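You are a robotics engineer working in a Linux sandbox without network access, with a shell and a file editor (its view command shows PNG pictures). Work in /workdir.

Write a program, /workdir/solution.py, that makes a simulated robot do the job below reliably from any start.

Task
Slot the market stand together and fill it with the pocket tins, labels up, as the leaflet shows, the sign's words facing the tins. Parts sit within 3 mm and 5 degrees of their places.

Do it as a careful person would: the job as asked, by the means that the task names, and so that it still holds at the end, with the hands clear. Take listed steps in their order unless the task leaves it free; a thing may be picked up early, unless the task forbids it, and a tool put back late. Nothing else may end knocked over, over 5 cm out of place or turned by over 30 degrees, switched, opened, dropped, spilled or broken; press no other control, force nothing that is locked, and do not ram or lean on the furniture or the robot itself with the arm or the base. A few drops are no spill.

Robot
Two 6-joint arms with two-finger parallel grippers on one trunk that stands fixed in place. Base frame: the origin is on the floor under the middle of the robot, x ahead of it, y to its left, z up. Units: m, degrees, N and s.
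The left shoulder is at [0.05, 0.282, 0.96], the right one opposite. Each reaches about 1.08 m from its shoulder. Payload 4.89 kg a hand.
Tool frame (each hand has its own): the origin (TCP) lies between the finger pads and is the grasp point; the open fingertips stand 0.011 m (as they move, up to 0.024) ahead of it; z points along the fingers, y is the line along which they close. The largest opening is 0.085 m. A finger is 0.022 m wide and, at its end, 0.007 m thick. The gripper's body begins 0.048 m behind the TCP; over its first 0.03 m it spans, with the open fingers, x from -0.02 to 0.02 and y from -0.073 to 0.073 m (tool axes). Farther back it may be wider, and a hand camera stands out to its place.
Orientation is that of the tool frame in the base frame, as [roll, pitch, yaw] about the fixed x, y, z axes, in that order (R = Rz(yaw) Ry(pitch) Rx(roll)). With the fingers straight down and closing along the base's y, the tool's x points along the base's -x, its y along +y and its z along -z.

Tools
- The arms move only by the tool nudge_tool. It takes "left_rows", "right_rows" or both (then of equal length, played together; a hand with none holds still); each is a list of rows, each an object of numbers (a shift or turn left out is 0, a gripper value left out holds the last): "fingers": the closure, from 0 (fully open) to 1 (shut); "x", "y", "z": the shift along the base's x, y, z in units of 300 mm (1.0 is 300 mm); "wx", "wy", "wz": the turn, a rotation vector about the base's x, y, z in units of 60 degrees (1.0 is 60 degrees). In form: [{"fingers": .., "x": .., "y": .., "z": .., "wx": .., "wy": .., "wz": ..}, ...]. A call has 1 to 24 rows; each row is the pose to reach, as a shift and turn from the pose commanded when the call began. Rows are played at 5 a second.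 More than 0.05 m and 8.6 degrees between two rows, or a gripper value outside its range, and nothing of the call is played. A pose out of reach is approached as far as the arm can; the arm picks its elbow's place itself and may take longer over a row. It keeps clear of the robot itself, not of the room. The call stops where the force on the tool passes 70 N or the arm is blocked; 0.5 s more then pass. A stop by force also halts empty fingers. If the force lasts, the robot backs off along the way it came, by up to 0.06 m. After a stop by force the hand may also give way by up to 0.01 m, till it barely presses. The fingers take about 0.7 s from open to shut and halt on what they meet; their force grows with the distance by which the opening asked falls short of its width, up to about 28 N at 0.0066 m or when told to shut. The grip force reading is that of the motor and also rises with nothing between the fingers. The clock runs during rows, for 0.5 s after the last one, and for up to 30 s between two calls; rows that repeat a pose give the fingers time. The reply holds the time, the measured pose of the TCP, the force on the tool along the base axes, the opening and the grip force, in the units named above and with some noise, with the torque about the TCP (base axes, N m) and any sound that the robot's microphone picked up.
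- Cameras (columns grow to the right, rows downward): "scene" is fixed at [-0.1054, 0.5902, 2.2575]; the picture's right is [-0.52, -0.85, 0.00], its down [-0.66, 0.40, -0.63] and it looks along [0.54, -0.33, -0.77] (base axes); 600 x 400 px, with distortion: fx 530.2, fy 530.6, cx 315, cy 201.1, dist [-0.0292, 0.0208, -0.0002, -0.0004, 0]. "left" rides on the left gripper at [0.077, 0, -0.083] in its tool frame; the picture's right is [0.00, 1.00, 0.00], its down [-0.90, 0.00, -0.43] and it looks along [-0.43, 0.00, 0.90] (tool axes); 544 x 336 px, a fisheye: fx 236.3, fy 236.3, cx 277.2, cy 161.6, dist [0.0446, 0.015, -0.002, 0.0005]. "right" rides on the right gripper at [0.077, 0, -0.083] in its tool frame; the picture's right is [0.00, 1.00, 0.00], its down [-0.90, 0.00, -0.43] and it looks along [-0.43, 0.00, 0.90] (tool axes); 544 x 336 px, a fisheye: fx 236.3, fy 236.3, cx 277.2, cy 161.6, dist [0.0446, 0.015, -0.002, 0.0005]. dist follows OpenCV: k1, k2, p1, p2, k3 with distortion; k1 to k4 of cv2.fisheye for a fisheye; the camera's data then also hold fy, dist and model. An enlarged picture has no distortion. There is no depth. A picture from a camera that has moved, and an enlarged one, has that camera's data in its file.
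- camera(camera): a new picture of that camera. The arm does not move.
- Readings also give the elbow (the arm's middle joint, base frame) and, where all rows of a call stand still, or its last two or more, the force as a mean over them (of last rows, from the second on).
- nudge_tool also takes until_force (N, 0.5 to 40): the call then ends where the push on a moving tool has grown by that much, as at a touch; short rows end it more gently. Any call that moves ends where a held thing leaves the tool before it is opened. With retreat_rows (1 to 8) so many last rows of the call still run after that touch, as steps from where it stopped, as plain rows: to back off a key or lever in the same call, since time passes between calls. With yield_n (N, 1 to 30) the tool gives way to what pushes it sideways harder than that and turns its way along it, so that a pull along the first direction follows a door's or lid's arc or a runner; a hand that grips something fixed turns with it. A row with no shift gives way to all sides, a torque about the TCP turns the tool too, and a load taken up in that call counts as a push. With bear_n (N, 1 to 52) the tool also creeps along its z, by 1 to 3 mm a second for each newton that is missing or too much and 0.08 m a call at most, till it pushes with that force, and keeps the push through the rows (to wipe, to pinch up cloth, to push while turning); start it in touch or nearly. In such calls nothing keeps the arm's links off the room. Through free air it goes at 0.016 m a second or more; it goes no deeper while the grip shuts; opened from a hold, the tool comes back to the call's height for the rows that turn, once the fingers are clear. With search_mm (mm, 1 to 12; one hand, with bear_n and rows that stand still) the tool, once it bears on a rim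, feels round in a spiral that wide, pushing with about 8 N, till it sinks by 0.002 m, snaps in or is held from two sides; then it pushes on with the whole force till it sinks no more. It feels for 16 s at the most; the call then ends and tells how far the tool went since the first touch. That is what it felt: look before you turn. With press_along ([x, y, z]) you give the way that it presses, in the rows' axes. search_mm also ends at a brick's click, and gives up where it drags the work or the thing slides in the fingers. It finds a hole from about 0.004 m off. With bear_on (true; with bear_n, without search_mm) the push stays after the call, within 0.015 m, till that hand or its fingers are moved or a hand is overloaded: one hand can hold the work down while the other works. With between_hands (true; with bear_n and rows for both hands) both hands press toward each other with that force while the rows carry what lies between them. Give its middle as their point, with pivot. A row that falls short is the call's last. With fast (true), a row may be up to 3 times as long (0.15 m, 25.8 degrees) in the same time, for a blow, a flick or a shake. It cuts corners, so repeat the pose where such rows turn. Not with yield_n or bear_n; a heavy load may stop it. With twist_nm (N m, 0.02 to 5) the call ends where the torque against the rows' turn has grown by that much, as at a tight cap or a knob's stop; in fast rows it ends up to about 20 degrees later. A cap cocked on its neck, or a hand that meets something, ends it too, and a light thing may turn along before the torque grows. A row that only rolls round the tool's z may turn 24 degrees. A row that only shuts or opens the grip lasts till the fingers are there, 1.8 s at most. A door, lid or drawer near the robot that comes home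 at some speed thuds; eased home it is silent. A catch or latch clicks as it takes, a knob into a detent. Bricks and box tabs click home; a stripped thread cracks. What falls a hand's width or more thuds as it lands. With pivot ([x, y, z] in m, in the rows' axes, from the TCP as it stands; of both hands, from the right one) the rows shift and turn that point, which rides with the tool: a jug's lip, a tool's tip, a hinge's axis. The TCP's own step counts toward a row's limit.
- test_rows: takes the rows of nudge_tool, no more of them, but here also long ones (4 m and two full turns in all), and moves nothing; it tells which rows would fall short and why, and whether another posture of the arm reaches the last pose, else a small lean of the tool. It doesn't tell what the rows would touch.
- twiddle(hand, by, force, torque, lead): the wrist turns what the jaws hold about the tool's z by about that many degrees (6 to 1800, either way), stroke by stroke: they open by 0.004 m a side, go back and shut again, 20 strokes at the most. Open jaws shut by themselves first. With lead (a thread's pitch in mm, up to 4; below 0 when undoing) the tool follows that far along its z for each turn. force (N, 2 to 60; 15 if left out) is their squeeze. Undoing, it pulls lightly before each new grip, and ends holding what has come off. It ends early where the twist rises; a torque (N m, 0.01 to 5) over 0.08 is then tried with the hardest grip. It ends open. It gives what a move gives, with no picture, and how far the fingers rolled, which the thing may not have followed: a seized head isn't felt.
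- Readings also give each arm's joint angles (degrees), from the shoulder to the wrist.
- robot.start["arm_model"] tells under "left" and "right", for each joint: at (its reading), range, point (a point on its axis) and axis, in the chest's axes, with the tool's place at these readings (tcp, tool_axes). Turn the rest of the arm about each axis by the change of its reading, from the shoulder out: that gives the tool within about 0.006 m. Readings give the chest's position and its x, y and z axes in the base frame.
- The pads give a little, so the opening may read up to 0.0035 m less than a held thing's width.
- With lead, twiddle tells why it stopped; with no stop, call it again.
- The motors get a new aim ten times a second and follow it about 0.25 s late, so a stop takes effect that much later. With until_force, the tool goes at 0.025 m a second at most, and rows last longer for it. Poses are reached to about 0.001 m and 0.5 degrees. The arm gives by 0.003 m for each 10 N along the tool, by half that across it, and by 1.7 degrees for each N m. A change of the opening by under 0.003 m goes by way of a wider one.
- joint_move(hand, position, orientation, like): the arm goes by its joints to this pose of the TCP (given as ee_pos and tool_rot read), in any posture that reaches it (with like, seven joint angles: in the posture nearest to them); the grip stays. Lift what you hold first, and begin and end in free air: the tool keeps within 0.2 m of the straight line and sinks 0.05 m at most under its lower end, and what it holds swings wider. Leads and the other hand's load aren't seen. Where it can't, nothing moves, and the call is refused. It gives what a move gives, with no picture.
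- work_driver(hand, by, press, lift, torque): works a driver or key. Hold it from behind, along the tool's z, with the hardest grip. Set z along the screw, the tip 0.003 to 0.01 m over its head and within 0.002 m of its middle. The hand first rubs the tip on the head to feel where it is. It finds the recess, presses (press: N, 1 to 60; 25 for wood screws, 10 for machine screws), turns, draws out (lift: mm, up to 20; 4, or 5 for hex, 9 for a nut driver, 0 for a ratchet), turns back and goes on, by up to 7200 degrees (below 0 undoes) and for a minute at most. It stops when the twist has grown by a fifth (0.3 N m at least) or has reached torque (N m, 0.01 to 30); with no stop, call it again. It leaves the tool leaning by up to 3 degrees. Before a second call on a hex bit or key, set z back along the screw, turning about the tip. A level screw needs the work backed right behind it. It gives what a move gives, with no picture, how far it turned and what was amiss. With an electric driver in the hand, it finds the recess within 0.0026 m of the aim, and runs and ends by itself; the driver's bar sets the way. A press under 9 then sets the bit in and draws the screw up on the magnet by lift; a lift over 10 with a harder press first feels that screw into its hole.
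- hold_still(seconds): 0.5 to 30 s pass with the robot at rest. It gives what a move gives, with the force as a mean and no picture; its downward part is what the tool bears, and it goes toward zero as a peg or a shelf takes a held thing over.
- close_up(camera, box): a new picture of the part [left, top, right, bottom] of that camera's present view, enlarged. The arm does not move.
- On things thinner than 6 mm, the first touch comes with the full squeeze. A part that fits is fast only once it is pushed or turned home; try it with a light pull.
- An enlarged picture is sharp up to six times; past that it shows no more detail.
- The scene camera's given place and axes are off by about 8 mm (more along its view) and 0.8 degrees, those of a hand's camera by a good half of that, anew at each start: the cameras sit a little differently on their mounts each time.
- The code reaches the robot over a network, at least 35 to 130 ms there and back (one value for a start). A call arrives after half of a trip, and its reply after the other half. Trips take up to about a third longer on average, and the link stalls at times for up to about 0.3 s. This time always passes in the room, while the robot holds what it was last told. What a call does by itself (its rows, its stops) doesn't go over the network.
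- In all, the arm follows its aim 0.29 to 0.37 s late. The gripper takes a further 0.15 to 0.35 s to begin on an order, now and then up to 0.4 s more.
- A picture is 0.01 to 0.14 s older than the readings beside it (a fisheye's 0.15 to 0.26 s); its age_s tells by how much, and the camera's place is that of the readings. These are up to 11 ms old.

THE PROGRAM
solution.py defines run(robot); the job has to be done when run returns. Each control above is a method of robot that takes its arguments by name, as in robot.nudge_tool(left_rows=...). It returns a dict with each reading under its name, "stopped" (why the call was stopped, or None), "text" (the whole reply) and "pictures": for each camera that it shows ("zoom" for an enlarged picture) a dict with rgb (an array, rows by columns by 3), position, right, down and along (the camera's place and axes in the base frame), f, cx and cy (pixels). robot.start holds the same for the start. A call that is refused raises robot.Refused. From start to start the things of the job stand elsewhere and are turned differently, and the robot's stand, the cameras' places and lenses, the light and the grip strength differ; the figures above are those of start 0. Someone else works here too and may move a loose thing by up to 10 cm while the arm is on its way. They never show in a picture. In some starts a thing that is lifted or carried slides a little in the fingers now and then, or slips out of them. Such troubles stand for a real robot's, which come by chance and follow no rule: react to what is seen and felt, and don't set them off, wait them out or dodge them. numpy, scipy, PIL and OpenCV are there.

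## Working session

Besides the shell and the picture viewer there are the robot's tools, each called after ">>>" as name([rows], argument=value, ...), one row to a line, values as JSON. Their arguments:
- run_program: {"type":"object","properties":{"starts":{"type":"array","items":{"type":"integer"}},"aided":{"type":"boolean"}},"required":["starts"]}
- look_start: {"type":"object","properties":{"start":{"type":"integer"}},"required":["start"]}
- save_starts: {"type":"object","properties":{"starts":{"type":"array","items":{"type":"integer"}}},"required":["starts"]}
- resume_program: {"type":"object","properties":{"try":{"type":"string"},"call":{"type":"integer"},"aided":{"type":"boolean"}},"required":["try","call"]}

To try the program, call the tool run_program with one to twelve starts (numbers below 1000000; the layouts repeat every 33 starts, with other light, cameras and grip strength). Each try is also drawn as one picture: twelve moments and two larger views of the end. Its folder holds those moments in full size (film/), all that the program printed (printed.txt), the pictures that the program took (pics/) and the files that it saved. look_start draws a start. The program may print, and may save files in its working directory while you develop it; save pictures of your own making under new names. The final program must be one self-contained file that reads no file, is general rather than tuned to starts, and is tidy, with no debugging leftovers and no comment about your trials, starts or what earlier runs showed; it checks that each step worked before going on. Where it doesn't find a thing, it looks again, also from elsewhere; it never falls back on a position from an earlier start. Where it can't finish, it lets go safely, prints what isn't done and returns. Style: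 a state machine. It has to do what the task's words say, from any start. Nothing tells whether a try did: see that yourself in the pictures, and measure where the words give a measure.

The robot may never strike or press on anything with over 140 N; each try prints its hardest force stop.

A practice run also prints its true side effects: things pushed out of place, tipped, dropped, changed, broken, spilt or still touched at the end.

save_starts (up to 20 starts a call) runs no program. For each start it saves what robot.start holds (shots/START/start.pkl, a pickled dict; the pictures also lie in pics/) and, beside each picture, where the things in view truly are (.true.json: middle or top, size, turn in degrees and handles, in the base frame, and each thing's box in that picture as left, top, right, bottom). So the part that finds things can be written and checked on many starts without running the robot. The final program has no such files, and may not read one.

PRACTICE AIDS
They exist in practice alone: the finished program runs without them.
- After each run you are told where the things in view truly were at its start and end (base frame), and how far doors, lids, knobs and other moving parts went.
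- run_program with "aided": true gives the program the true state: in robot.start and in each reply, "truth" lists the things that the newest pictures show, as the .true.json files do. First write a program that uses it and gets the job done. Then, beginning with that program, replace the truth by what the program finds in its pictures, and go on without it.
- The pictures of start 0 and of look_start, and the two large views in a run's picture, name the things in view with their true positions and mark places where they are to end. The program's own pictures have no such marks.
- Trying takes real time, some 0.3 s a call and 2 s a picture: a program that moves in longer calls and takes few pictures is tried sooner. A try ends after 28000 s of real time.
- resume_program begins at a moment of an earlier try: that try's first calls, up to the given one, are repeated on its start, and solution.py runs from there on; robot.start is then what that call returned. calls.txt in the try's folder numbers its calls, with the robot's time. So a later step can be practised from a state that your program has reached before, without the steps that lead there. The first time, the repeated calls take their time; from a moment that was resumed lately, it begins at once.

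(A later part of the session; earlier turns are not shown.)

View /workdir/pics/m.png

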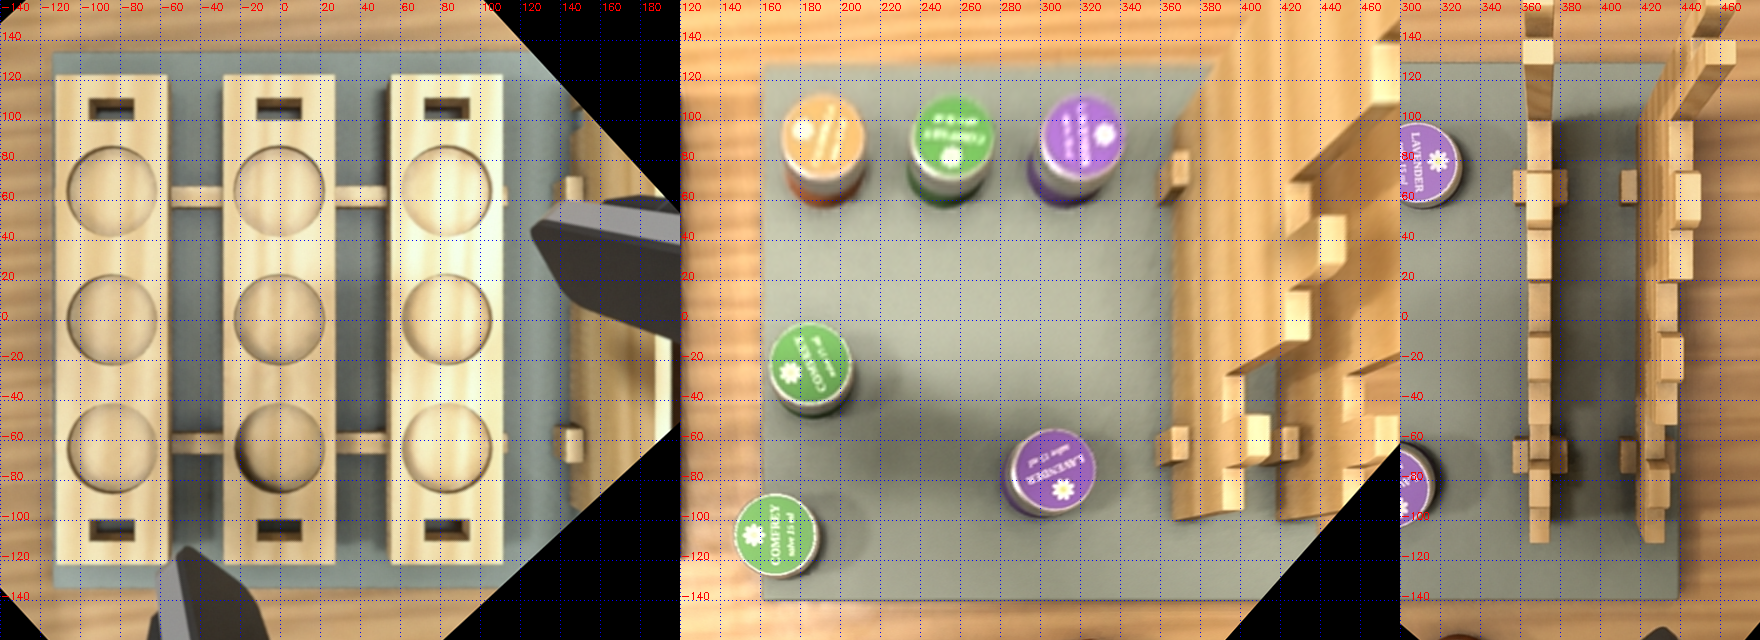

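```bash
cd /workdir && ls && cat mk.sh && cat src/a_geometry.py
```

```text
__pycache__
bev.py
cal0.pkl
core.py
dv.py
fitp.py
kin.py
lib0.py
mk.sh
mont.py
pics
runs
shots
solution.py
src
start0
t_fit.py
t_spot.py
tab.py
tab2.py
vis0.py
#!/bin/bash
# mk.sh [dev file ...] : build solution.py from src, with development hooks appended
cd /workdir; cat src/[a-z]_*.py > core.py; cat core.py "$@" > solution.py; python3 -m py_compile solution.py
"""Slot the market stand together and fill it with the pocket tins.

The job follows the leaflet: two sides, three shelves, the calendula, comfrey
and lavender tins from the lowest shelf up, and last the sign.

Things are found by fitting their edges to enlarged pictures of the hand
cameras. Poses are 4 x 4 matrices in the desk frame: its origin is the middle
of the plinth's top, x points to the back of the stand, y to the left, z up.
"""
import itertools

import cv2
import numpy as np
from scipy.optimize import least_squares
from scipy.spatial.transform import Rotation

MM = 0.001
UP = np.array([0.0, 0.0, 1.0])

# The kit's dimensions.
DESK_Z = -22 * MM
MAT_Z = -13 * MM
GROOVE_X, GROOVE_Y, GROOVE_DEPTH = 7 * MM, 98 * MM, 12 * MM
TABS = [(-71 * MM, 34 * MM), (-13 * MM, 64 * MM), (45 * MM, 94 * MM)]  # along a side, tread height
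TAB_HEIGHT = 13 * MM
FORK_X, FORK_TOP, SIGN_SEAT = 87 * MM, 152 * MM, 120 * MM
POCKETS = (-60 * MM, 0.0, 60 * MM)
POCKET_FLOOR = 7 * MM
ROW_COLOURS = ("calendula", "comfrey", "lavender")


# ---------------------------------------------------------------- poses

def shift(x=0.0, y=0.0, z=0.0):
    pose = np.eye(4)
    pose[:3, 3] = x, y, z
    return pose


def turn(axes, degrees):
    pose = np.eye(4)
    pose[:3, :3] = Rotation.from_euler(axes, degrees, degrees=True).as_matrix()
    return pose


def twist(vector):
    """The pose of a shift (first three numbers) and a rotation vector (last three)."""
    pose = shift(*vector[:3])
    pose[:3, :3] = cv2.Rodrigues(np.array(vector[3:], float))[0]
    return pose


def inverse(pose):
    result = np.eye(4)
    result[:3, :3] = pose[:3, :3].T
    result[:3, 3] = -pose[:3, :3].T @ pose[:3, 3]
    return result


def carry(pose, points):
    return np.asarray(points) @ pose[:3, :3].T + pose[:3, 3]


def placed(pose, position):
    """The same orientation at another position."""
    result = pose.copy()
    result[:3, 3] = position
    return result


def rotation_between(start, end):
    return Rotation.from_matrix(end[:3, :3] @ start[:3, :3].T).as_rotvec()


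def gap_between(a, b):
    """Distance and angle (degrees) between two poses."""
    return np.linalg.norm(a[:3, 3] - b[:3, 3]), np.degrees(np.linalg.norm(rotation_between(a, b)))


def heading_of(pose):
    """The turn about the vertical, read from the y axis."""
    return np.degrees(np.arctan2(-pose[0, 1], pose[1, 1]))


def tilt_of(pose):
    return np.degrees(np.arccos(np.clip(pose[2, 2], -1, 1)))


def wrap(degrees):
    return (degrees + 180) % 360 - 180


def hand_pose(heading, tilt):
    """Fingers down, leaning by tilt toward the heading; the camera trails behind."""
    return turn("yz", [180 - tilt, heading])


# ---------------------------------------------------------------- models of the things

def boxes_mm(*boxes):
    """Boxes given as (x0, x1, y0, y1, z0, z1) in mm, as an array of low and high corners."""
    return np.sort(np.array(boxes, float).reshape(-1, 3, 2), axis=2).transpose(0, 2, 1) * MM


def skin(boxes, spacing):
    """Points that cover the faces of the boxes."""
    points = []
    for low, high in boxes:
        axes = [np.linspace(a, b, int(np.ceil((b - a) / spacing)) + 1) for a, b in zip(low, high)]
        grid = np.stack(np.meshgrid(*axes), -1).reshape(-1, 3)
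        points.append(grid[((grid == low) | (grid == high)).any(1)])
    return np.vstack(points)


def polyline(corners, facing=(0, 0, 0), closed=True):
    """Samples (point, tangent, facing) along straight edges between corners given in mm."""
    corners = np.array(corners, float) * MM
    samples = []
    for a, b in list(zip(corners, np.roll(corners, -1, 0)))[:None if closed else -1]:
        length = np.linalg.norm(b - a)
        if length > 5 * MM:
            count = int(np.clip(length / (3 * MM), 3, 30))
            for part in np.linspace(2 * MM / length, 1 - 2 * MM / length, count):
                samples.append([a + part * (b - a), (b - a) / length, facing])
    return samples


def rectangle(x0, x1, y0, y1, z, facing=(0, 0, 1)):
    return polyline([(x0, y0, z), (x1, y0, z), (x1, y1, z), (x0, y1, z)], facing)


def circle(x, z, radius, count, rise=1.0, outward=0.0):
    samples = []
    for angle in np.arange(count) * 2 * np.pi / count:
        out = np.array([np.cos(angle), np.sin(angle), 0])
        samples.append([(radius * out + (x, 0, z)) * MM, np.cross(UP, out), rise * UP + outward * out])
    return samples


def board(outline, thickness):
    """The edges of an upright board with this outline (x, z)."""
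    half = thickness / 2
    samples = [s for y in (-half, half) for s in polyline([(x, y, z) for x, z in outline])]
    return samples + [s for x, z in outline for s in polyline([(x, -half, z), (x, half, z)], closed=False)]


class Shape:
    """A thing's visible edges, and boxes that stand for its bulk."""

    def __init__(self, name, samples, boxes, grip_width=0.0, round_=False):
        self.name, self.boxes, self.grip_width, self.round = name, boxes, grip_width, round_
        self.points, self.tangents, self.facings = np.array(samples, float).transpose(1, 0, 2)
        self.skin = skin(boxes, 8 * MM)
        self.middle = (self.skin.min(0) + self.skin.max(0)) / 2


def plinth_shape():
    samples = rectangle(-118, 118, -118, 118, 0) + rectangle(-114, -100, -110, 110, 0)
    samples += rectangle(-92.7, 106.7, 93.05, 102.95, 0) + rectangle(-92.7, 106.7, -102.95, -93.05, 0)
    return Shape("plinth", samples, boxes_mm((-118, 118, -118, 118, -22, 0)))


def side_shape():
    outline, boxes = [(-99, 1)], []
    for (x, z), front in zip(np.array(TABS) / MM, (-99, -41, 17)):
        outline += [(front, z), (x - 10, z), (x - 10, z + 10), (x - 8, z + 13), (x + 8, z + 13),
                    (x + 10, z + 10), (x + 10, z), (front + 58, z)]
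        boxes += [(front, 99, -4.5, 4.5, 0, z), (x - 9, x + 9, -4.5, 4.5, 0, z + 13)]
    outline += [(75, 152), (82, 152), (83.3, 148), (83.3, 132), (90.7, 132), (90.7, 148), (92, 152),
                (99, 152), (99, 1)]
    boxes += [(75, 99, -4.5, 4.5, 0, 132), (75, 82.5, -4.5, 4.5, 130, 152), (91.5, 99, -4.5, 4.5, 130, 152)]
    return Shape("side", board(outline, 9), boxes_mm(*boxes), 9 * MM)


def shelf_shape():
    samples = rectangle(-114, 114, -26, 26, 11, (0, 0, 0)) + rectangle(-114, 114, -26, 26, 0, (0, 0, 0))
    samples += rectangle(-103.2, -92.8, -10.6, 10.6, 11) + rectangle(92.8, 103.2, -10.6, 10.6, 11)
    for x in POCKETS:
        samples += circle(x / MM, 11, 21.2, 28)
    return Shape("shelf", samples, boxes_mm((-114, 114, -26, 26, 0, 11)), 52 * MM)


def sign_shape():
    outline = [(-114, 1), (-114, 62), (114, 62), (114, 1), (103.3, 1), (103.3, 13), (92.7, 13), (92.7, 1),
               (-92.7, 1), (-92.7, 13), (-103.3, 13), (-103.3, 1)]
    face = (0, -1, 0)
    samples = board(outline, 6) + polyline([(-80.5, -3, 19), (80.5, -3, 19), (80.5, -3, 55), (-80.5, -3, 55)], face)
    boxes = boxes_mm((-114, 114, -3, 3, 13, 62), (-92.7, 92.7, -3, 3, 0, 14),
                     (-114, -103.3, -3, 3, 0, 14), (103.3, 114, -3, 3, 0, 14))
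    return Shape("sign", samples, boxes, 6 * MM)


def tin_shape():
    samples = circle(0, 19, 18.6, 48) + circle(0, 0.5, 19.6, 24, -0.15, 1.0)
    boxes = boxes_mm((-20, 20, -9, 9, 0, 19), (-9, 9, -20, 20, 0, 19), (-16, 16, -16, 16, 0, 19))
    return Shape("tin", samples, boxes, 40 * MM, round_=True)


PLINTH, SIDE, SHELF, SIGN, TIN = plinth_shape(), side_shape(), shelf_shape(), sign_shape(), tin_shape()


def fingertip(opening):
    """How far the fingertips stand ahead of the TCP."""
    return np.sqrt(0.0572 ** 2 - (opening / 2 - 0.006) ** 2) - 0.0331


def gripper_boxes(opening):
    tip, gap = fingertip(opening) / MM, opening / 2 / MM
    boxes = [(-20, 20, -40, 40, -78, -48), (-40, 40, -45, 45, -200, -78)]
    for s in (-1, 1):
        boxes += [(-11, 11, s * gap, s * (gap + 7), tip - 36, tip),
                  (-8, 8, s * (gap + 7), s * (gap + 12), tip - 36, tip - 8),
                  (-18, 18, s * gap, s * (gap + 16), -60, tip - 33),
                  (-14, 14, s * gap, s * (gap + 31), -60, tip - 41),
                  (-20, 20, s * 30, s * max(62, gap + 31), -90, -46)]
    return boxes_mm(*boxes)


CAMERA_BOX = boxes_mm((40, 97, -22, 22, -108, -68))


def hidden(eye, points, solids):
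    """Which points a solid, given as (pose, boxes), hides from the eye."""
    result = np.zeros(len(points), bool)
    for pose, boxes in solids:
        back = inverse(pose)
        origin = carry(back, eye)
        rays = (carry(back, points) - origin)[:, None] + 1e-12
        a, b = (boxes[:, 0] + 0.3 * MM - origin) / rays, (boxes[:, 1] - 0.3 * MM - origin) / rays
        enter, leave = np.minimum(a, b).max(2), np.maximum(a, b).min(2)
        result |= ((enter < leave) & (enter < 1) & (leave > 0)).any(1)
    return result


def clearance(points, solids, enough=0.03):
    """The least distance from the points to the solids; negative inside them."""
    least = enough
    for pose, boxes in solids:
        local = carry(inverse(pose), points)
        near = local[((local > boxes[:, 0].min(0) - least) & (local < boxes[:, 1].max(0) + least)).all(1)]
        if len(near):
            beyond = np.maximum(boxes[:, 0] - near[:, None], near[:, None] - boxes[:, 1])
            distance = np.linalg.norm(np.maximum(beyond, 0), axis=2) + np.minimum(beyond.max(2), 0)
            least = min(least, distance.min())
    return least
```

```bash
cd /workdir && cat src/b_vision.py
```

```text
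# ---------------------------------------------------------------- seeing

CONTRAST = np.array([[1 / 3, 1 / 3, 1 / 3], [1.0, -1.0, 0.0], [0.0, 0.8, -0.8]], np.float32)
EDGE_MIN = 0.035
BINS = 8


def camera_pose(picture):
    u, _, v = np.linalg.svd(np.column_stack([picture["right"], picture["down"], picture["along"]]))
    pose = shift(*picture["position"])
    pose[:3, :3] = u @ v
    return pose


def distort(picture, rays):
    """The pixels at which a camera with a real lens shows rays given in its own axes."""
    k = picture["dist"]
    off_axis = np.hypot(rays[..., 0], rays[..., 1]) + 1e-9
    if picture["model"] == "fisheye":
        t = np.arctan2(off_axis, rays[..., 2])
        radius = t * (1 + k[0] * t ** 2 + k[1] * t ** 4 + k[2] * t ** 6 + k[3] * t ** 8)
    else:
        t = np.minimum(off_axis / np.maximum(rays[..., 2], 1e-6), 2)
        radius = t * (1 + k[0] * t ** 2 + k[1] * t ** 4)
    scale = (radius / off_axis)[..., None] * (picture["f"], picture["fy"])
    return rays[..., :2] * scale + (picture["cx"], picture["cy"])


def sample(image, pixels):
    pixels = pixels.astype(np.float32)
    return cv2.remap(image, pixels[..., 0], pixels[..., 1], cv2.INTER_LINEAR, borderMode=cv2.BORDER_REPLICATE)


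class View:
    """An enlarged picture, with the camera's and the hand's poses when it was taken."""

    def __init__(self, picture, tool, eye, opening):
        self.rgb = np.asarray(picture["rgb"])
        self.f, self.centre = picture["f"], np.array([picture["cx"], picture["cy"]])
        self.tool, self.camera, self.opening = tool, tool @ eye, opening
        self.image = cv2.GaussianBlur(self.rgb.astype(np.float32) @ CONTRAST.T, (0, 0), 0.8)
        self.size = np.array(self.rgb.shape[1::-1])

    def project(self, points):
        local = carry(inverse(self.camera), points)
        depth = np.maximum(local[..., 2], 1e-3)
        return self.centre + self.f * local[..., :2] / depth[..., None], depth

    def shows(self, points, solids=(), border=4):
        pixels, depth = self.project(points)
        inside = ((pixels > border) & (pixels < self.size - 1 - border)).all(1) & (depth > 0.015)
        fingers = gripper_boxes(self.opening) + np.array([-1, 1])[:, None] * 1.5 * MM
        return inside & ~hidden(self.camera[:3, 3], points, [(self.tool, fingers), *solids])

    def colours(self, points):
        return sample(self.rgb, self.project(points)[0][None])[0].astype(float)

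    def edges(self, shape, pose, solids=()):
        """The samples of a shape that should show: indices, pixels, unit normals and pixels per metre."""
        points = carry(pose, shape.points)
        sight = self.camera[:3, 3] - points
        sight /= np.linalg.norm(sight, axis=1, keepdims=True)
        facing = np.sum(shape.facings @ pose[:3, :3].T * sight, 1)
        tangents = shape.tangents @ pose[:3, :3].T
        own = [] if shape.round else [(pose, shape.boxes)]
        index = np.flatnonzero(self.shows(points, [*own, *solids])
                               & ((facing > 0.12) | ~shape.facings.any(1))
                               & (np.abs(np.sum(tangents * sight, 1)) < 0.97))
        pixels, depth = self.project(points[index])
        along = self.project(points[index] + 1e-4 * tangents[index])[0] - pixels
        along /= np.linalg.norm(along, axis=1, keepdims=True) + 1e-12
        return index, pixels, along[:, ::-1] * (-1, 1), self.f / depth

    def match(self, shape, pose, reach, solids=()):
        """For each sample that should show, the picture's edge within reach (m) across it."""
        index, pixels, normals, scale = self.edges(shape, pose, solids)
        if not len(index):
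            return index, pixels, normals, np.zeros(0), scale
        span = np.clip(reach * scale, 1.5, 30)[:, None]
        steps = np.arange(-np.ceil(span.max()) - 1, np.ceil(span.max()) + 1.1, 0.5)
        line = pixels[:, None] + steps[:, None] * normals[:, None]
        aside = 1.5 * normals[:, None, ::-1] * (1, -1)
        before, on, after = (sample(self.image, line + k * aside) for k in (-1, 0, 1))
        profile = (before + on + after) / 3
        across = np.linalg.norm(profile[:, 2:] - profile[:, :-2], axis=2)
        lengthwise = np.linalg.norm(after - before, axis=2)[:, 1:-1] / 3
        light = profile[..., 0].mean(1, keepdims=True) + 25
        a, b, c, steps = across[:, :-2], across[:, 1:-1], across[:, 2:], steps[2:-2]
        peak = (b >= a) & (b > c) & (b > 2 * lengthwise[:, 1:-1]) & (b > EDGE_MIN * light) & (np.abs(steps) <= span)
        merit = np.where(peak, np.sqrt(b / light) * np.exp(-(steps / span) ** 2), 0)
        best = np.arange(len(index)), merit.argmax(1)
        offset = steps[best[1]] + 0.25 * (a - c)[best] / np.minimum((a - 2 * b + c)[best], -1e-6)
        strength = np.where(peak[best], (b / light)[best], 0)
        offset = np.where(peak[best], offset, 0)
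        return index, pixels + offset[:, None] * normals, normals, strength, scale

    def edge_maps(self, radius):
        """How much more than its surroundings each pixel lies near an edge, for each edge direction."""
        gx, gy = (cv2.Sobel(self.image, cv2.CV_32F, *d, scale=0.125) for d in ((1, 0), (0, 1)))
        xx, yy, xy = (gx * gx).sum(2), (gy * gy).sum(2), (gx * gy).sum(2)
        power = np.hypot(xx - yy, 2 * xy) / (cv2.blur(self.image[..., 0], (9, 9)) + 25) ** 2
        strength, direction = power / (power + (2 * EDGE_MIN) ** 2), np.arctan2(2 * xy, xx - yy) / 2
        disc = cv2.getStructuringElement(cv2.MORPH_ELLIPSE, (2 * radius + 1,) * 2)
        maps = []
        for k in range(BINS):
            near = cv2.dilate((strength * np.cos(direction - k * np.pi / BINS) ** 10).astype(np.float32), disc)
            near = cv2.GaussianBlur(near, (0, 0), 0.6 * radius)
            maps.append(near - 0.7 * cv2.blur(near, (10 * radius + 1,) * 2))
        return np.array(maps)


class Fit:
    """A pose, the share of the expected edges that the pictures bear out, and how many they are."""

    def __init__(self, pose, shares, count):
        self.pose, self.shares, self.count = pose, shares, count
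        self.support = min(shares, default=0.0)

    def good(self, support=0.55, count=25):
        return self.support >= support and self.count >= count


def fit_pose(shape, pose, views, sigma, reach=3 * MM, solids=()):
    """Refine a pose. Sigma is how far it may be off: three shifts (mm) and three turns (degrees), in its own axes."""
    stiffness = np.diag(1 / (np.r_[np.array(sigma[:3]) * MM, np.radians(sigma[3:])] + 1e-7) ** 2)
    prior, change = pose, np.zeros(6)
    for reach in np.geomspace(reach, 0.7 * MM, max(3, int(2.5 * np.log2(reach / (0.35 * MM))))):
        matches = [view.match(shape, pose, reach, solids) for view in views]
        for _ in range(3):
            lhs, rhs = stiffness.copy(), -stiffness @ change
            for view, (index, found, normals, strength, scale) in zip(views, matches):
                to_camera = inverse(view.camera) @ pose
                local = carry(to_camera, shape.points[index])
                flat = local[:, :2] / local[:, 2:]
                error = np.sum((view.centre + view.f * flat - found) * normals, 1)
                pull = np.c_[normals, -np.sum(normals * flat, 1)] * (view.f / local[:, 2:]) @ to_camera[:3, :3]
                jacobian = np.c_[pull, np.cross(shape.points[index], pull)]
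                noise = np.maximum(0.5, 0.15 * MM * scale)
                weight = np.minimum(strength / (3 * EDGE_MIN), 1) / (3 * noise) ** 2
                weight /= 1 + (error / np.maximum(noise, 0.35 * reach * scale)) ** 2
                lhs += jacobian.T @ (weight[:, None] * jacobian)
                rhs -= jacobian.T @ (weight * error)
            change += np.linalg.solve(lhs, rhs)
            pose = prior @ twist(change)
    return judge_pose(shape, pose, views, solids)


def judge_pose(shape, pose, views, solids=()):
    shares, count = [], 0
    for view in views:
        index, found, _, strength, scale = view.match(shape, pose, 0.8 * MM, solids)
        error = np.linalg.norm(view.project(carry(pose, shape.points[index]))[0] - found, axis=1)
        borne_out = (strength > 0) & (error < np.maximum(1.2, 0.6 * MM * scale))
        count += borne_out.sum()
        if len(index) >= 12:
            shares.append(borne_out.mean())
    return Fit(pose, shares, count)


def scan(shape, turns, views, low, high, step, count, solids=()):
    """The likeliest poses of a shape: each of the given poses is tried at all x, y between low and high."""
    xs, ys = np.arange(low[0], high[0] + step, step), np.arange(low[1], high[1] + step, step)
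    grid = np.stack([*np.meshgrid(xs, ys, indexing="ij"), np.zeros((len(xs), len(ys)))], -1).reshape(-1, 3)
    scores = np.zeros((len(turns), len(grid)), np.float32)
    for view in views:
        axes, centre = view.camera[:3, :3], grid.mean(0) + turns[0][:3, 3]
        maps = view.edge_maps(max(1, round(0.6 * step * view.f / np.linalg.norm(centre - view.camera[:3, 3]))))
        moves = (grid @ axes).astype(np.float32)
        for score, pose in zip(scores, turns):
            points = carry(pose, shape.points)
            eye = view.camera[:3, 3] - grid.mean(0)
            facing = np.sum(shape.facings @ pose[:3, :3].T * (eye - points), 1)
            own = [] if shape.round else [(pose, shape.boxes)]
            index = np.flatnonzero(~hidden(eye, points, own) & (facing >= 0))
            index = index[np.linspace(0, len(index) - 1, min(len(index), 90)).astype(int)]
            local = carry(inverse(view.camera), points[index]).astype(np.float32)
            for point, along in zip(local, shape.tangents[index] @ pose[:3, :3].T @ axes):
                x, y, z = (moves + point).T
                z = np.maximum(z, 1e-3)
                u, v = x / z, y / z
                direction = np.arctan2(along[0] - u * along[2], v * along[2] - along[1])
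                k = np.rint(direction * (BINS / np.pi)).astype(int) % BINS
                u, v = np.rint(u * view.f + view.centre[0]).astype(int), np.rint(v * view.f + view.centre[1]).astype(int)
                inside = (u >= 0) & (u < view.size[0]) & (v >= 0) & (v < view.size[1])
                score += maps[k, v * inside, u * inside] * inside / len(index)
    best = scores.max(0).reshape(len(xs), len(ys))
    peaks = np.flatnonzero((best == cv2.dilate(best, np.ones((5, 5), np.uint8))) & (best > 0))
    peaks = peaks[np.argsort(-best.ravel()[peaks])][:count]
    return [shift(*grid[i]) @ turns[scores[:, i].argmax()] for i in peaks]


def spot_plinth(pictures):
    """Rough poses of the plinth in the base frame, best first, from whole pictures of any cameras."""
    cell, half = 5 * MM, 29
    xs, ys = np.arange(0.15, 1.3, cell), np.arange(-1.0, 1.0, cell)
    px, py = np.meshgrid(*[np.arange(-half, half + 1) * cell] * 2, indexing="ij")
    templates = []
    for heading in range(-70, 71, 5):
        x, y = np.moveaxis(np.stack([px, py], -1) @ turn("z", heading)[:2, :2], -1, 0)
        stripe = (abs(x + 0.107) < 0.007) & (abs(y) < 0.11)
        flanks = (abs(x + 0.107) < 0.03) & (abs(y) < 0.13) & ~((abs(x + 0.107) < 0.012) & (abs(y) < 0.115))
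        top = (abs(x - 0.01) < 0.1) & (abs(y) < 0.11)
        around = (abs(x) < 0.14) & (abs(y) < 0.14) & ((abs(x) > 0.125) | (abs(y) > 0.125))
        grooves = (abs(x - GROOVE_X) < 0.1) & (abs(abs(y) - GROOVE_Y) < 0.005)
        green = stripe / stripe.sum() - flanks / flanks.sum()
        light = around / around.sum() - 0.5 * top / top.sum() - 0.5 * grooves / grooves.sum()
        templates.append((heading, np.float32(np.dstack([green, 0.25 * light]))))
    features = []
    for picture in pictures:
        r, g, b = np.moveaxis(cv2.GaussianBlur(np.float32(picture["rgb"]), (0, 0), 0.7) + 8, 2, 0)
        light = np.log((r + g + b) / np.median(r + g + b))
        features.append(np.dstack([np.clip(8 * (g - np.maximum(r, b)) / g, 0, 1), np.clip(light, -1.2, 0.3)]))
    found = []
    for z in np.arange(0.66, 0.87, 0.025):
        plane = np.stack([*np.meshgrid(xs, ys, indexing="ij"), np.full((len(xs), len(ys)), z)], -1)
        above = 0
        for picture, feature in zip(pictures, features):
            pixels = distort(picture, carry(inverse(camera_pose(picture)), plane))
            inside = ((pixels >= 0) & (pixels < feature.shape[1::-1])).all(2)
            above = above + sample(feature, pixels) * inside[..., None]
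        for heading, template in templates:
            _, score, _, (j, i) = cv2.minMaxLoc(cv2.matchTemplate(np.float32(above), template, cv2.TM_CCORR))
            found.append((score, shift(xs[i + half], ys[j + half], z) @ turn("z", heading)))
    found.sort(key=lambda item: -item[0])
    distinct = []
    for _, pose in found:
        if all(gap_between(pose, other)[0] > 0.08 for other in distinct):
            distinct.append(pose)
    return distinct[:3]
```

```bash
cd /workdir && cat kin.py lib0.py dv.py mont.py t_fit.py t_spot.py
```

```text
import numpy as np, cv2
from scipy.spatial.transform import Rotation as Rot
def rpy(r): return Rot.from_euler('xyz',r,degrees=True).as_matrix()
def Rz(a): return Rot.from_euler('z',a,degrees=True).as_matrix()
def Ry(a): return Rot.from_euler('y',a,degrees=True).as_matrix()
def Rx(a): return Rot.from_euler('x',a,degrees=True).as_matrix()
DOWN=np.diag([-1.,1,-1])
class Kin:
    def __init__(s,start,h):
        m=start['arm_model'][h]; P=np.array(m['point'])+np.array(start['chest position']); A=np.array(m['axis'])
        s.base=P[0]; n=A[1]; u=np.cross(n,[0,0,1.])
        flat=lambda v: np.hypot(v@u,v[2])
        s.upper=flat(P[3]-P[1]); s.fore=flat(P[4]-P[3]); s.link=flat(P[6]-P[5]-np.array(m['tool_axes'][2])*((P[6]-P[5])@np.array(m['tool_axes'][2])))
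        tcp=np.array(m['tcp'])+np.array(start['chest position']); z=np.array(m['tool_axes'][2])
        s.hand=(tcp-P[5])@z; s.off=(P[5]-P[0])@n; s.sign=A[6]@z
    def solve(s,p,R):
        w=p-s.hand*R[:,2]-s.base; r=np.hypot(w[0],w[1])
        a=np.arctan2(w[1],w[0])-np.arcsin(s.off/r)
        u=np.array([np.cos(a),np.sin(a),0]); n=np.array([-u[1],u[0],0])
        v=np.cross(R[:,2],n); sv=np.linalg.norm(v); v/=sv
        q=w-s.link*v; D=np.hypot(q@u,q[2])
        c=(D*D-s.upper**2-s.fore**2)/(2*s.upper*s.fore)
        roll=np.degrees(np.arctan2(-(v@R[:,1]),-(v@R[:,0])))
        return dict(spare=s.upper+s.fore-D,base=np.degrees(a),elbow=np.degrees(np.arccos(np.clip(c,-1,1))),roll=-roll*s.sign,wrist=np.degrees(np.arcsin(sv)))
import numpy as np, cv2
from scipy.spatial.transform import Rotation as Rot
def rpy(r): return Rot.from_euler('xyz',r,degrees=True).as_matrix()
def Rz(a): return Rot.from_euler('z',a,degrees=True).as_matrix()
def Ry(a): return Rot.from_euler('y',a,degrees=True).as_matrix()
def Rx(a): return Rot.from_euler('x',a,degrees=True).as_matrix()
DOWN=np.diag([-1.,1,-1])
class Kin:
    def __init__(s,start,h):
        m=start['arm_model'][h]; P=np.array(m['point'])+np.array(start['chest position']); A=np.array(m['axis'])
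        s.base=P[0]; n=A[1]; u=np.cross(n,[0,0,1.])
        flat=lambda v: np.hypot(v@u,v[2])
        s.upper=flat(P[3]-P[1]); s.fore=flat(P[4]-P[3]); s.link=flat(P[6]-P[5]-np.array(m['tool_axes'][2])*((P[6]-P[5])@np.array(m['tool_axes'][2])))
        tcp=np.array(m['tcp'])+np.array(start['chest position']); z=np.array(m['tool_axes'][2])
        s.hand=(tcp-P[5])@z; s.off=(P[5]-P[0])@n; s.sign=A[6]@z
    def solve(s,p,R):
        w=p-s.hand*R[:,2]-s.base; r=np.hypot(w[0],w[1])
        a=np.arctan2(w[1],w[0])-np.arcsin(s.off/r)
        u=np.array([np.cos(a),np.sin(a),0]); n=np.array([-u[1],u[0],0])
        v=np.cross(R[:,2],n); sv=np.linalg.norm(v); v/=sv
        q=w-s.link*v; D=np.hypot(q@u,q[2])
        c=(D*D-s.upper**2-s.fore**2)/(2*s.upper*s.fore)
        roll=np.degrees(np.arctan2(-(v@R[:,1]),-(v@R[:,0])))
        return dict(spare=s.upper+s.fore-D,base=np.degrees(a),elbow=np.degrees(np.arccos(np.clip(c,-1,1))),roll=-roll*s.sign,wrist=np.degrees(np.arcsin(sv)))
import pickle
CAM=np.array([0.077,0,-0.083])
def tool(yaw,tilt): return Rz(yaw)@Ry(-tilt)@DOWN
class B:
    def __init__(s,robot):
        s.r=robot; s.last=robot.start; s.K={h:Kin(robot.start,h) for h in('left','right')}; s.shots=[]
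    def pose(s,h): return np.array(s.last[h+'_ee_pos']),rpy(s.last[h+'_tool_rot'])
    def go(s,h,p,R=None,f=None,step=0.04,**k):
        p=np.array(p,float); p0,R0=s.pose(h); R=R0 if R is None else R
        ik=s.K[h].solve(p,R)
        if ik['spare']<0.004 or abs(ik['roll'])>170: print('UNREACHABLE',h,p,ik); return None
        d=p-p0; w=Rot.from_matrix(R@R0.T).as_rotvec(degrees=True)
        n=max(1,int(np.ceil(max(np.linalg.norm(d)/step,np.linalg.norm(w)/8))))
        calls=int(np.ceil(n/22)); m=int(np.ceil(n/calls))
        for c in range(calls):
            rows=[]
            for i in list(range(1,m+1))+[m,m]:
                a=i/m/calls
                r=dict(zip(['x','y','z','wx','wy','wz'],[float(v) for v in list(d*a/.3)+list(w*a/60)]))
                if f is not None: r['fingers']=f
                rows.append(r)
            s.last=s.r.nudge_tool(**{h+'_rows':rows},**k)
        p1,R1=s.pose(h)
        print(h,'err',((p1-p)*1e3).round(1),Rot.from_matrix(R1@R.T).as_rotvec(degrees=True).round(2),s.last['stopped'],'spare %.3f roll %.0f'%(ik['spare'],ik['roll']),s.last['time_s'])
        return s.last
    def view(s,h,tgt,yaw,tilt,dist,w=260,name=''):
        R=tool(yaw,tilt); al=R@np.array([-.43,0,.903]); p=np.array(tgt)-al*dist-R@CAM
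        if s.go(h,p,R) is None: return
        s.zoom(h,w,name)
    def zoom(s,h,w=260,name='',c=(277,150)):
        r=s.r.close_up(camera=h,box=[c[0]-w/2,c[1]-w/4,c[0]+w/2,c[1]+w/4]); z=dict(r['pictures']['zoom']); z['name']=name; z['hand']=h
        z['p'],z['R']=s.pose(h); z['keys']=list(r.keys()); s.shots.append(z)
    def save(s): pickle.dump(s.shots,open('shots.pkl','wb'))
from core import *
import pickle,time
np.set_printoptions(precision=2,suppress=True,linewidth=200)
def ps(T): return '%s rpy %s'%((T[:3,3]*1e3).round(1),Rotation.from_matrix(T[:3,:3]).as_euler('xyz',degrees=True).round(2))
def overlay(view,items,solids=(),sc=1):
    im=cv2.resize(view.rgb,None,fx=sc,fy=sc,interpolation=cv2.INTER_CUBIC) if sc!=1 else view.rgb.copy()
    for shape,pose in items:
        index,found,_,st,scale=view.match(shape,pose,0.8*MM,solids); px=view.project(carry(pose,shape.points[index]))[0]
        ok=(st>0)&(np.linalg.norm(px-found,axis=1)<np.maximum(1.2,.6*MM*scale))
        for p,o in zip(px,ok): cv2.circle(im,tuple((((p+.5)*sc-.5)*16).astype(int)),18,(0,80,255) if o else (255,0,0),-1,cv2.LINE_AA,4)
    return im[::-1,::-1]
def sheet(ims,cols,name='pics/m.png',sc=1):
    ims=[cv2.resize(np.ascontiguousarray(i),None,fx=sc,fy=sc,interpolation=cv2.INTER_AREA) for i in ims]
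    while len(ims)%cols: ims.append(ims[0]*0)
    cv2.imwrite(name,np.vstack([np.hstack(ims[i:i+cols]) for i in range(0,len(ims),cols)])[...,::-1])
import sys
from PIL import Image
# usage: mont.py out cols scale rot files...
out,cols,sc,rot=sys.argv[1],int(sys.argv[2]),float(sys.argv[3]),int(sys.argv[4])
I=[Image.open(f).convert('RGB').rotate(rot,expand=True) for f in sys.argv[5:]]
I=[i.resize((int(i.width*sc),int(i.height*sc)),Image.LANCZOS) for i in I]
w=max(i.width for i in I);h=max(i.height for i in I)
W=Image.new('RGB',(w*cols,h*((len(I)+cols-1)//cols)))
for k,i in enumerate(I): W.paste(i,(w*(k%cols),h*(k//cols)))
W.save(out)
from dv import *
S=pickle.load(open('runs/006_start0/shots.pkl','rb')); H=pickle.load(open('cal0.pkl','rb'))
mount=shift(.077,0,-.083); mount[:3,:3]=np.column_stack([[0,1,0],[-.9024,0,-.4309],[-.4309,0,.9024]])
V=[]
for s in S:
    P,c=H[s['hand']]; desk=shift(*P[:3])@turn('z',np.degrees(P[3]))
    V.append(View(s,inverse(desk)@camera_pose(s)@inverse(mount),mount@twist(c[:6]),0.085))
ims=[]
t=time.time(); C=scan(SIDE,[shift(z=MAT_Z)@turn('z',a) for a in range(-12,13,3)],[V[9],V[11]],(-.12,-.55),(.12,-.25),4*MM,8); print(time.time()-t)
F=[fit_pose(SIDE,c,[V[9],V[11]],(5,5,5,.5,.2,3),4*MM) for c in C]; print(time.time()-t)
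for c,f in zip(C,F): print(ps(c),'->',ps(f.pose),np.round(f.shares,2),f.count)
sol=[(f.pose,SIDE.boxes) for f in F[:2]]
for vs in ([6],[7,8],[9],[10],[11],[12],[6,7,8,9,10,11,12]):
    f=fit_pose(SIDE,max(F[:2],key=lambda f:f.pose[1,3]).pose,[V[i] for i in vs],(5,5,5,2,2,3),3*MM,[min(sol,key=lambda s:s[0][1,3])]); print(vs,ps(f.pose),np.round(f.shares,2),f.count)
ims+=[overlay(V[i],[(SIDE,f.pose)]) for i in (10,11,7)]
t=time.time(); C=scan(SHELF,[shift(z=-5*MM)@turn('z',a) for a in range(-12,13,3)],[V[16],V[17]],(-.12,.15),(.12,.5),4*MM,6); print(time.time()-t)
F=[fit_pose(SHELF,c,[V[16],V[17]],(5,5,5,1,1,3),4*MM) for c in C]
for c,f in zip(C,F): print(ps(c),'->',ps(f.pose),np.round(f.shares,2),f.count)
ims+=[overlay(V[17],[(SHELF,f.pose) for f in F[:3]])]
f=fit_pose(SIGN,shift(-.017,.163,MAT_Z)@turn('z',-2),[V[14],V[15]],(5,5,5,2,1,3),3*MM); print(ps(f.pose),f.shares); ims+=[overlay(V[14],[(SIGN,f.pose)])]
f=fit_pose(SIGN,shift(-.017,.163,MAT_Z)@turn('z',-2),[V[18],V[17]],(5,5,5,2,1,3),3*MM); print(ps(f.pose),f.shares)
f=fit_pose(TIN,shift(-.109,-.170,MAT_Z),[V[13]],(5,5,5,5,5,0),3*MM); print(ps(f.pose),f.shares); ims+=[overlay(V[13],[(TIN,f.pose)])]
sheet(ims,3)
from core import *
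import pickle,time
from bev import truth
for s in range(40):
    d=pickle.load(open(f'shots/{s}/start.pkl','rb')); P=[t for t in truth(s) if t['name']=='stand plinth'][0]
    t=time.time(); c=spot_plinth(list(d['pictures'].values()))
    e=(c[0][:3,3]-P['centre']-[0,0,.011])*1e3
    print(s,e.round(),round(heading_of(c[0])-P['yaw']-90),'%.1fs'%(time.time()-t),end=' | ' if s%3!=2 else '\n')
```

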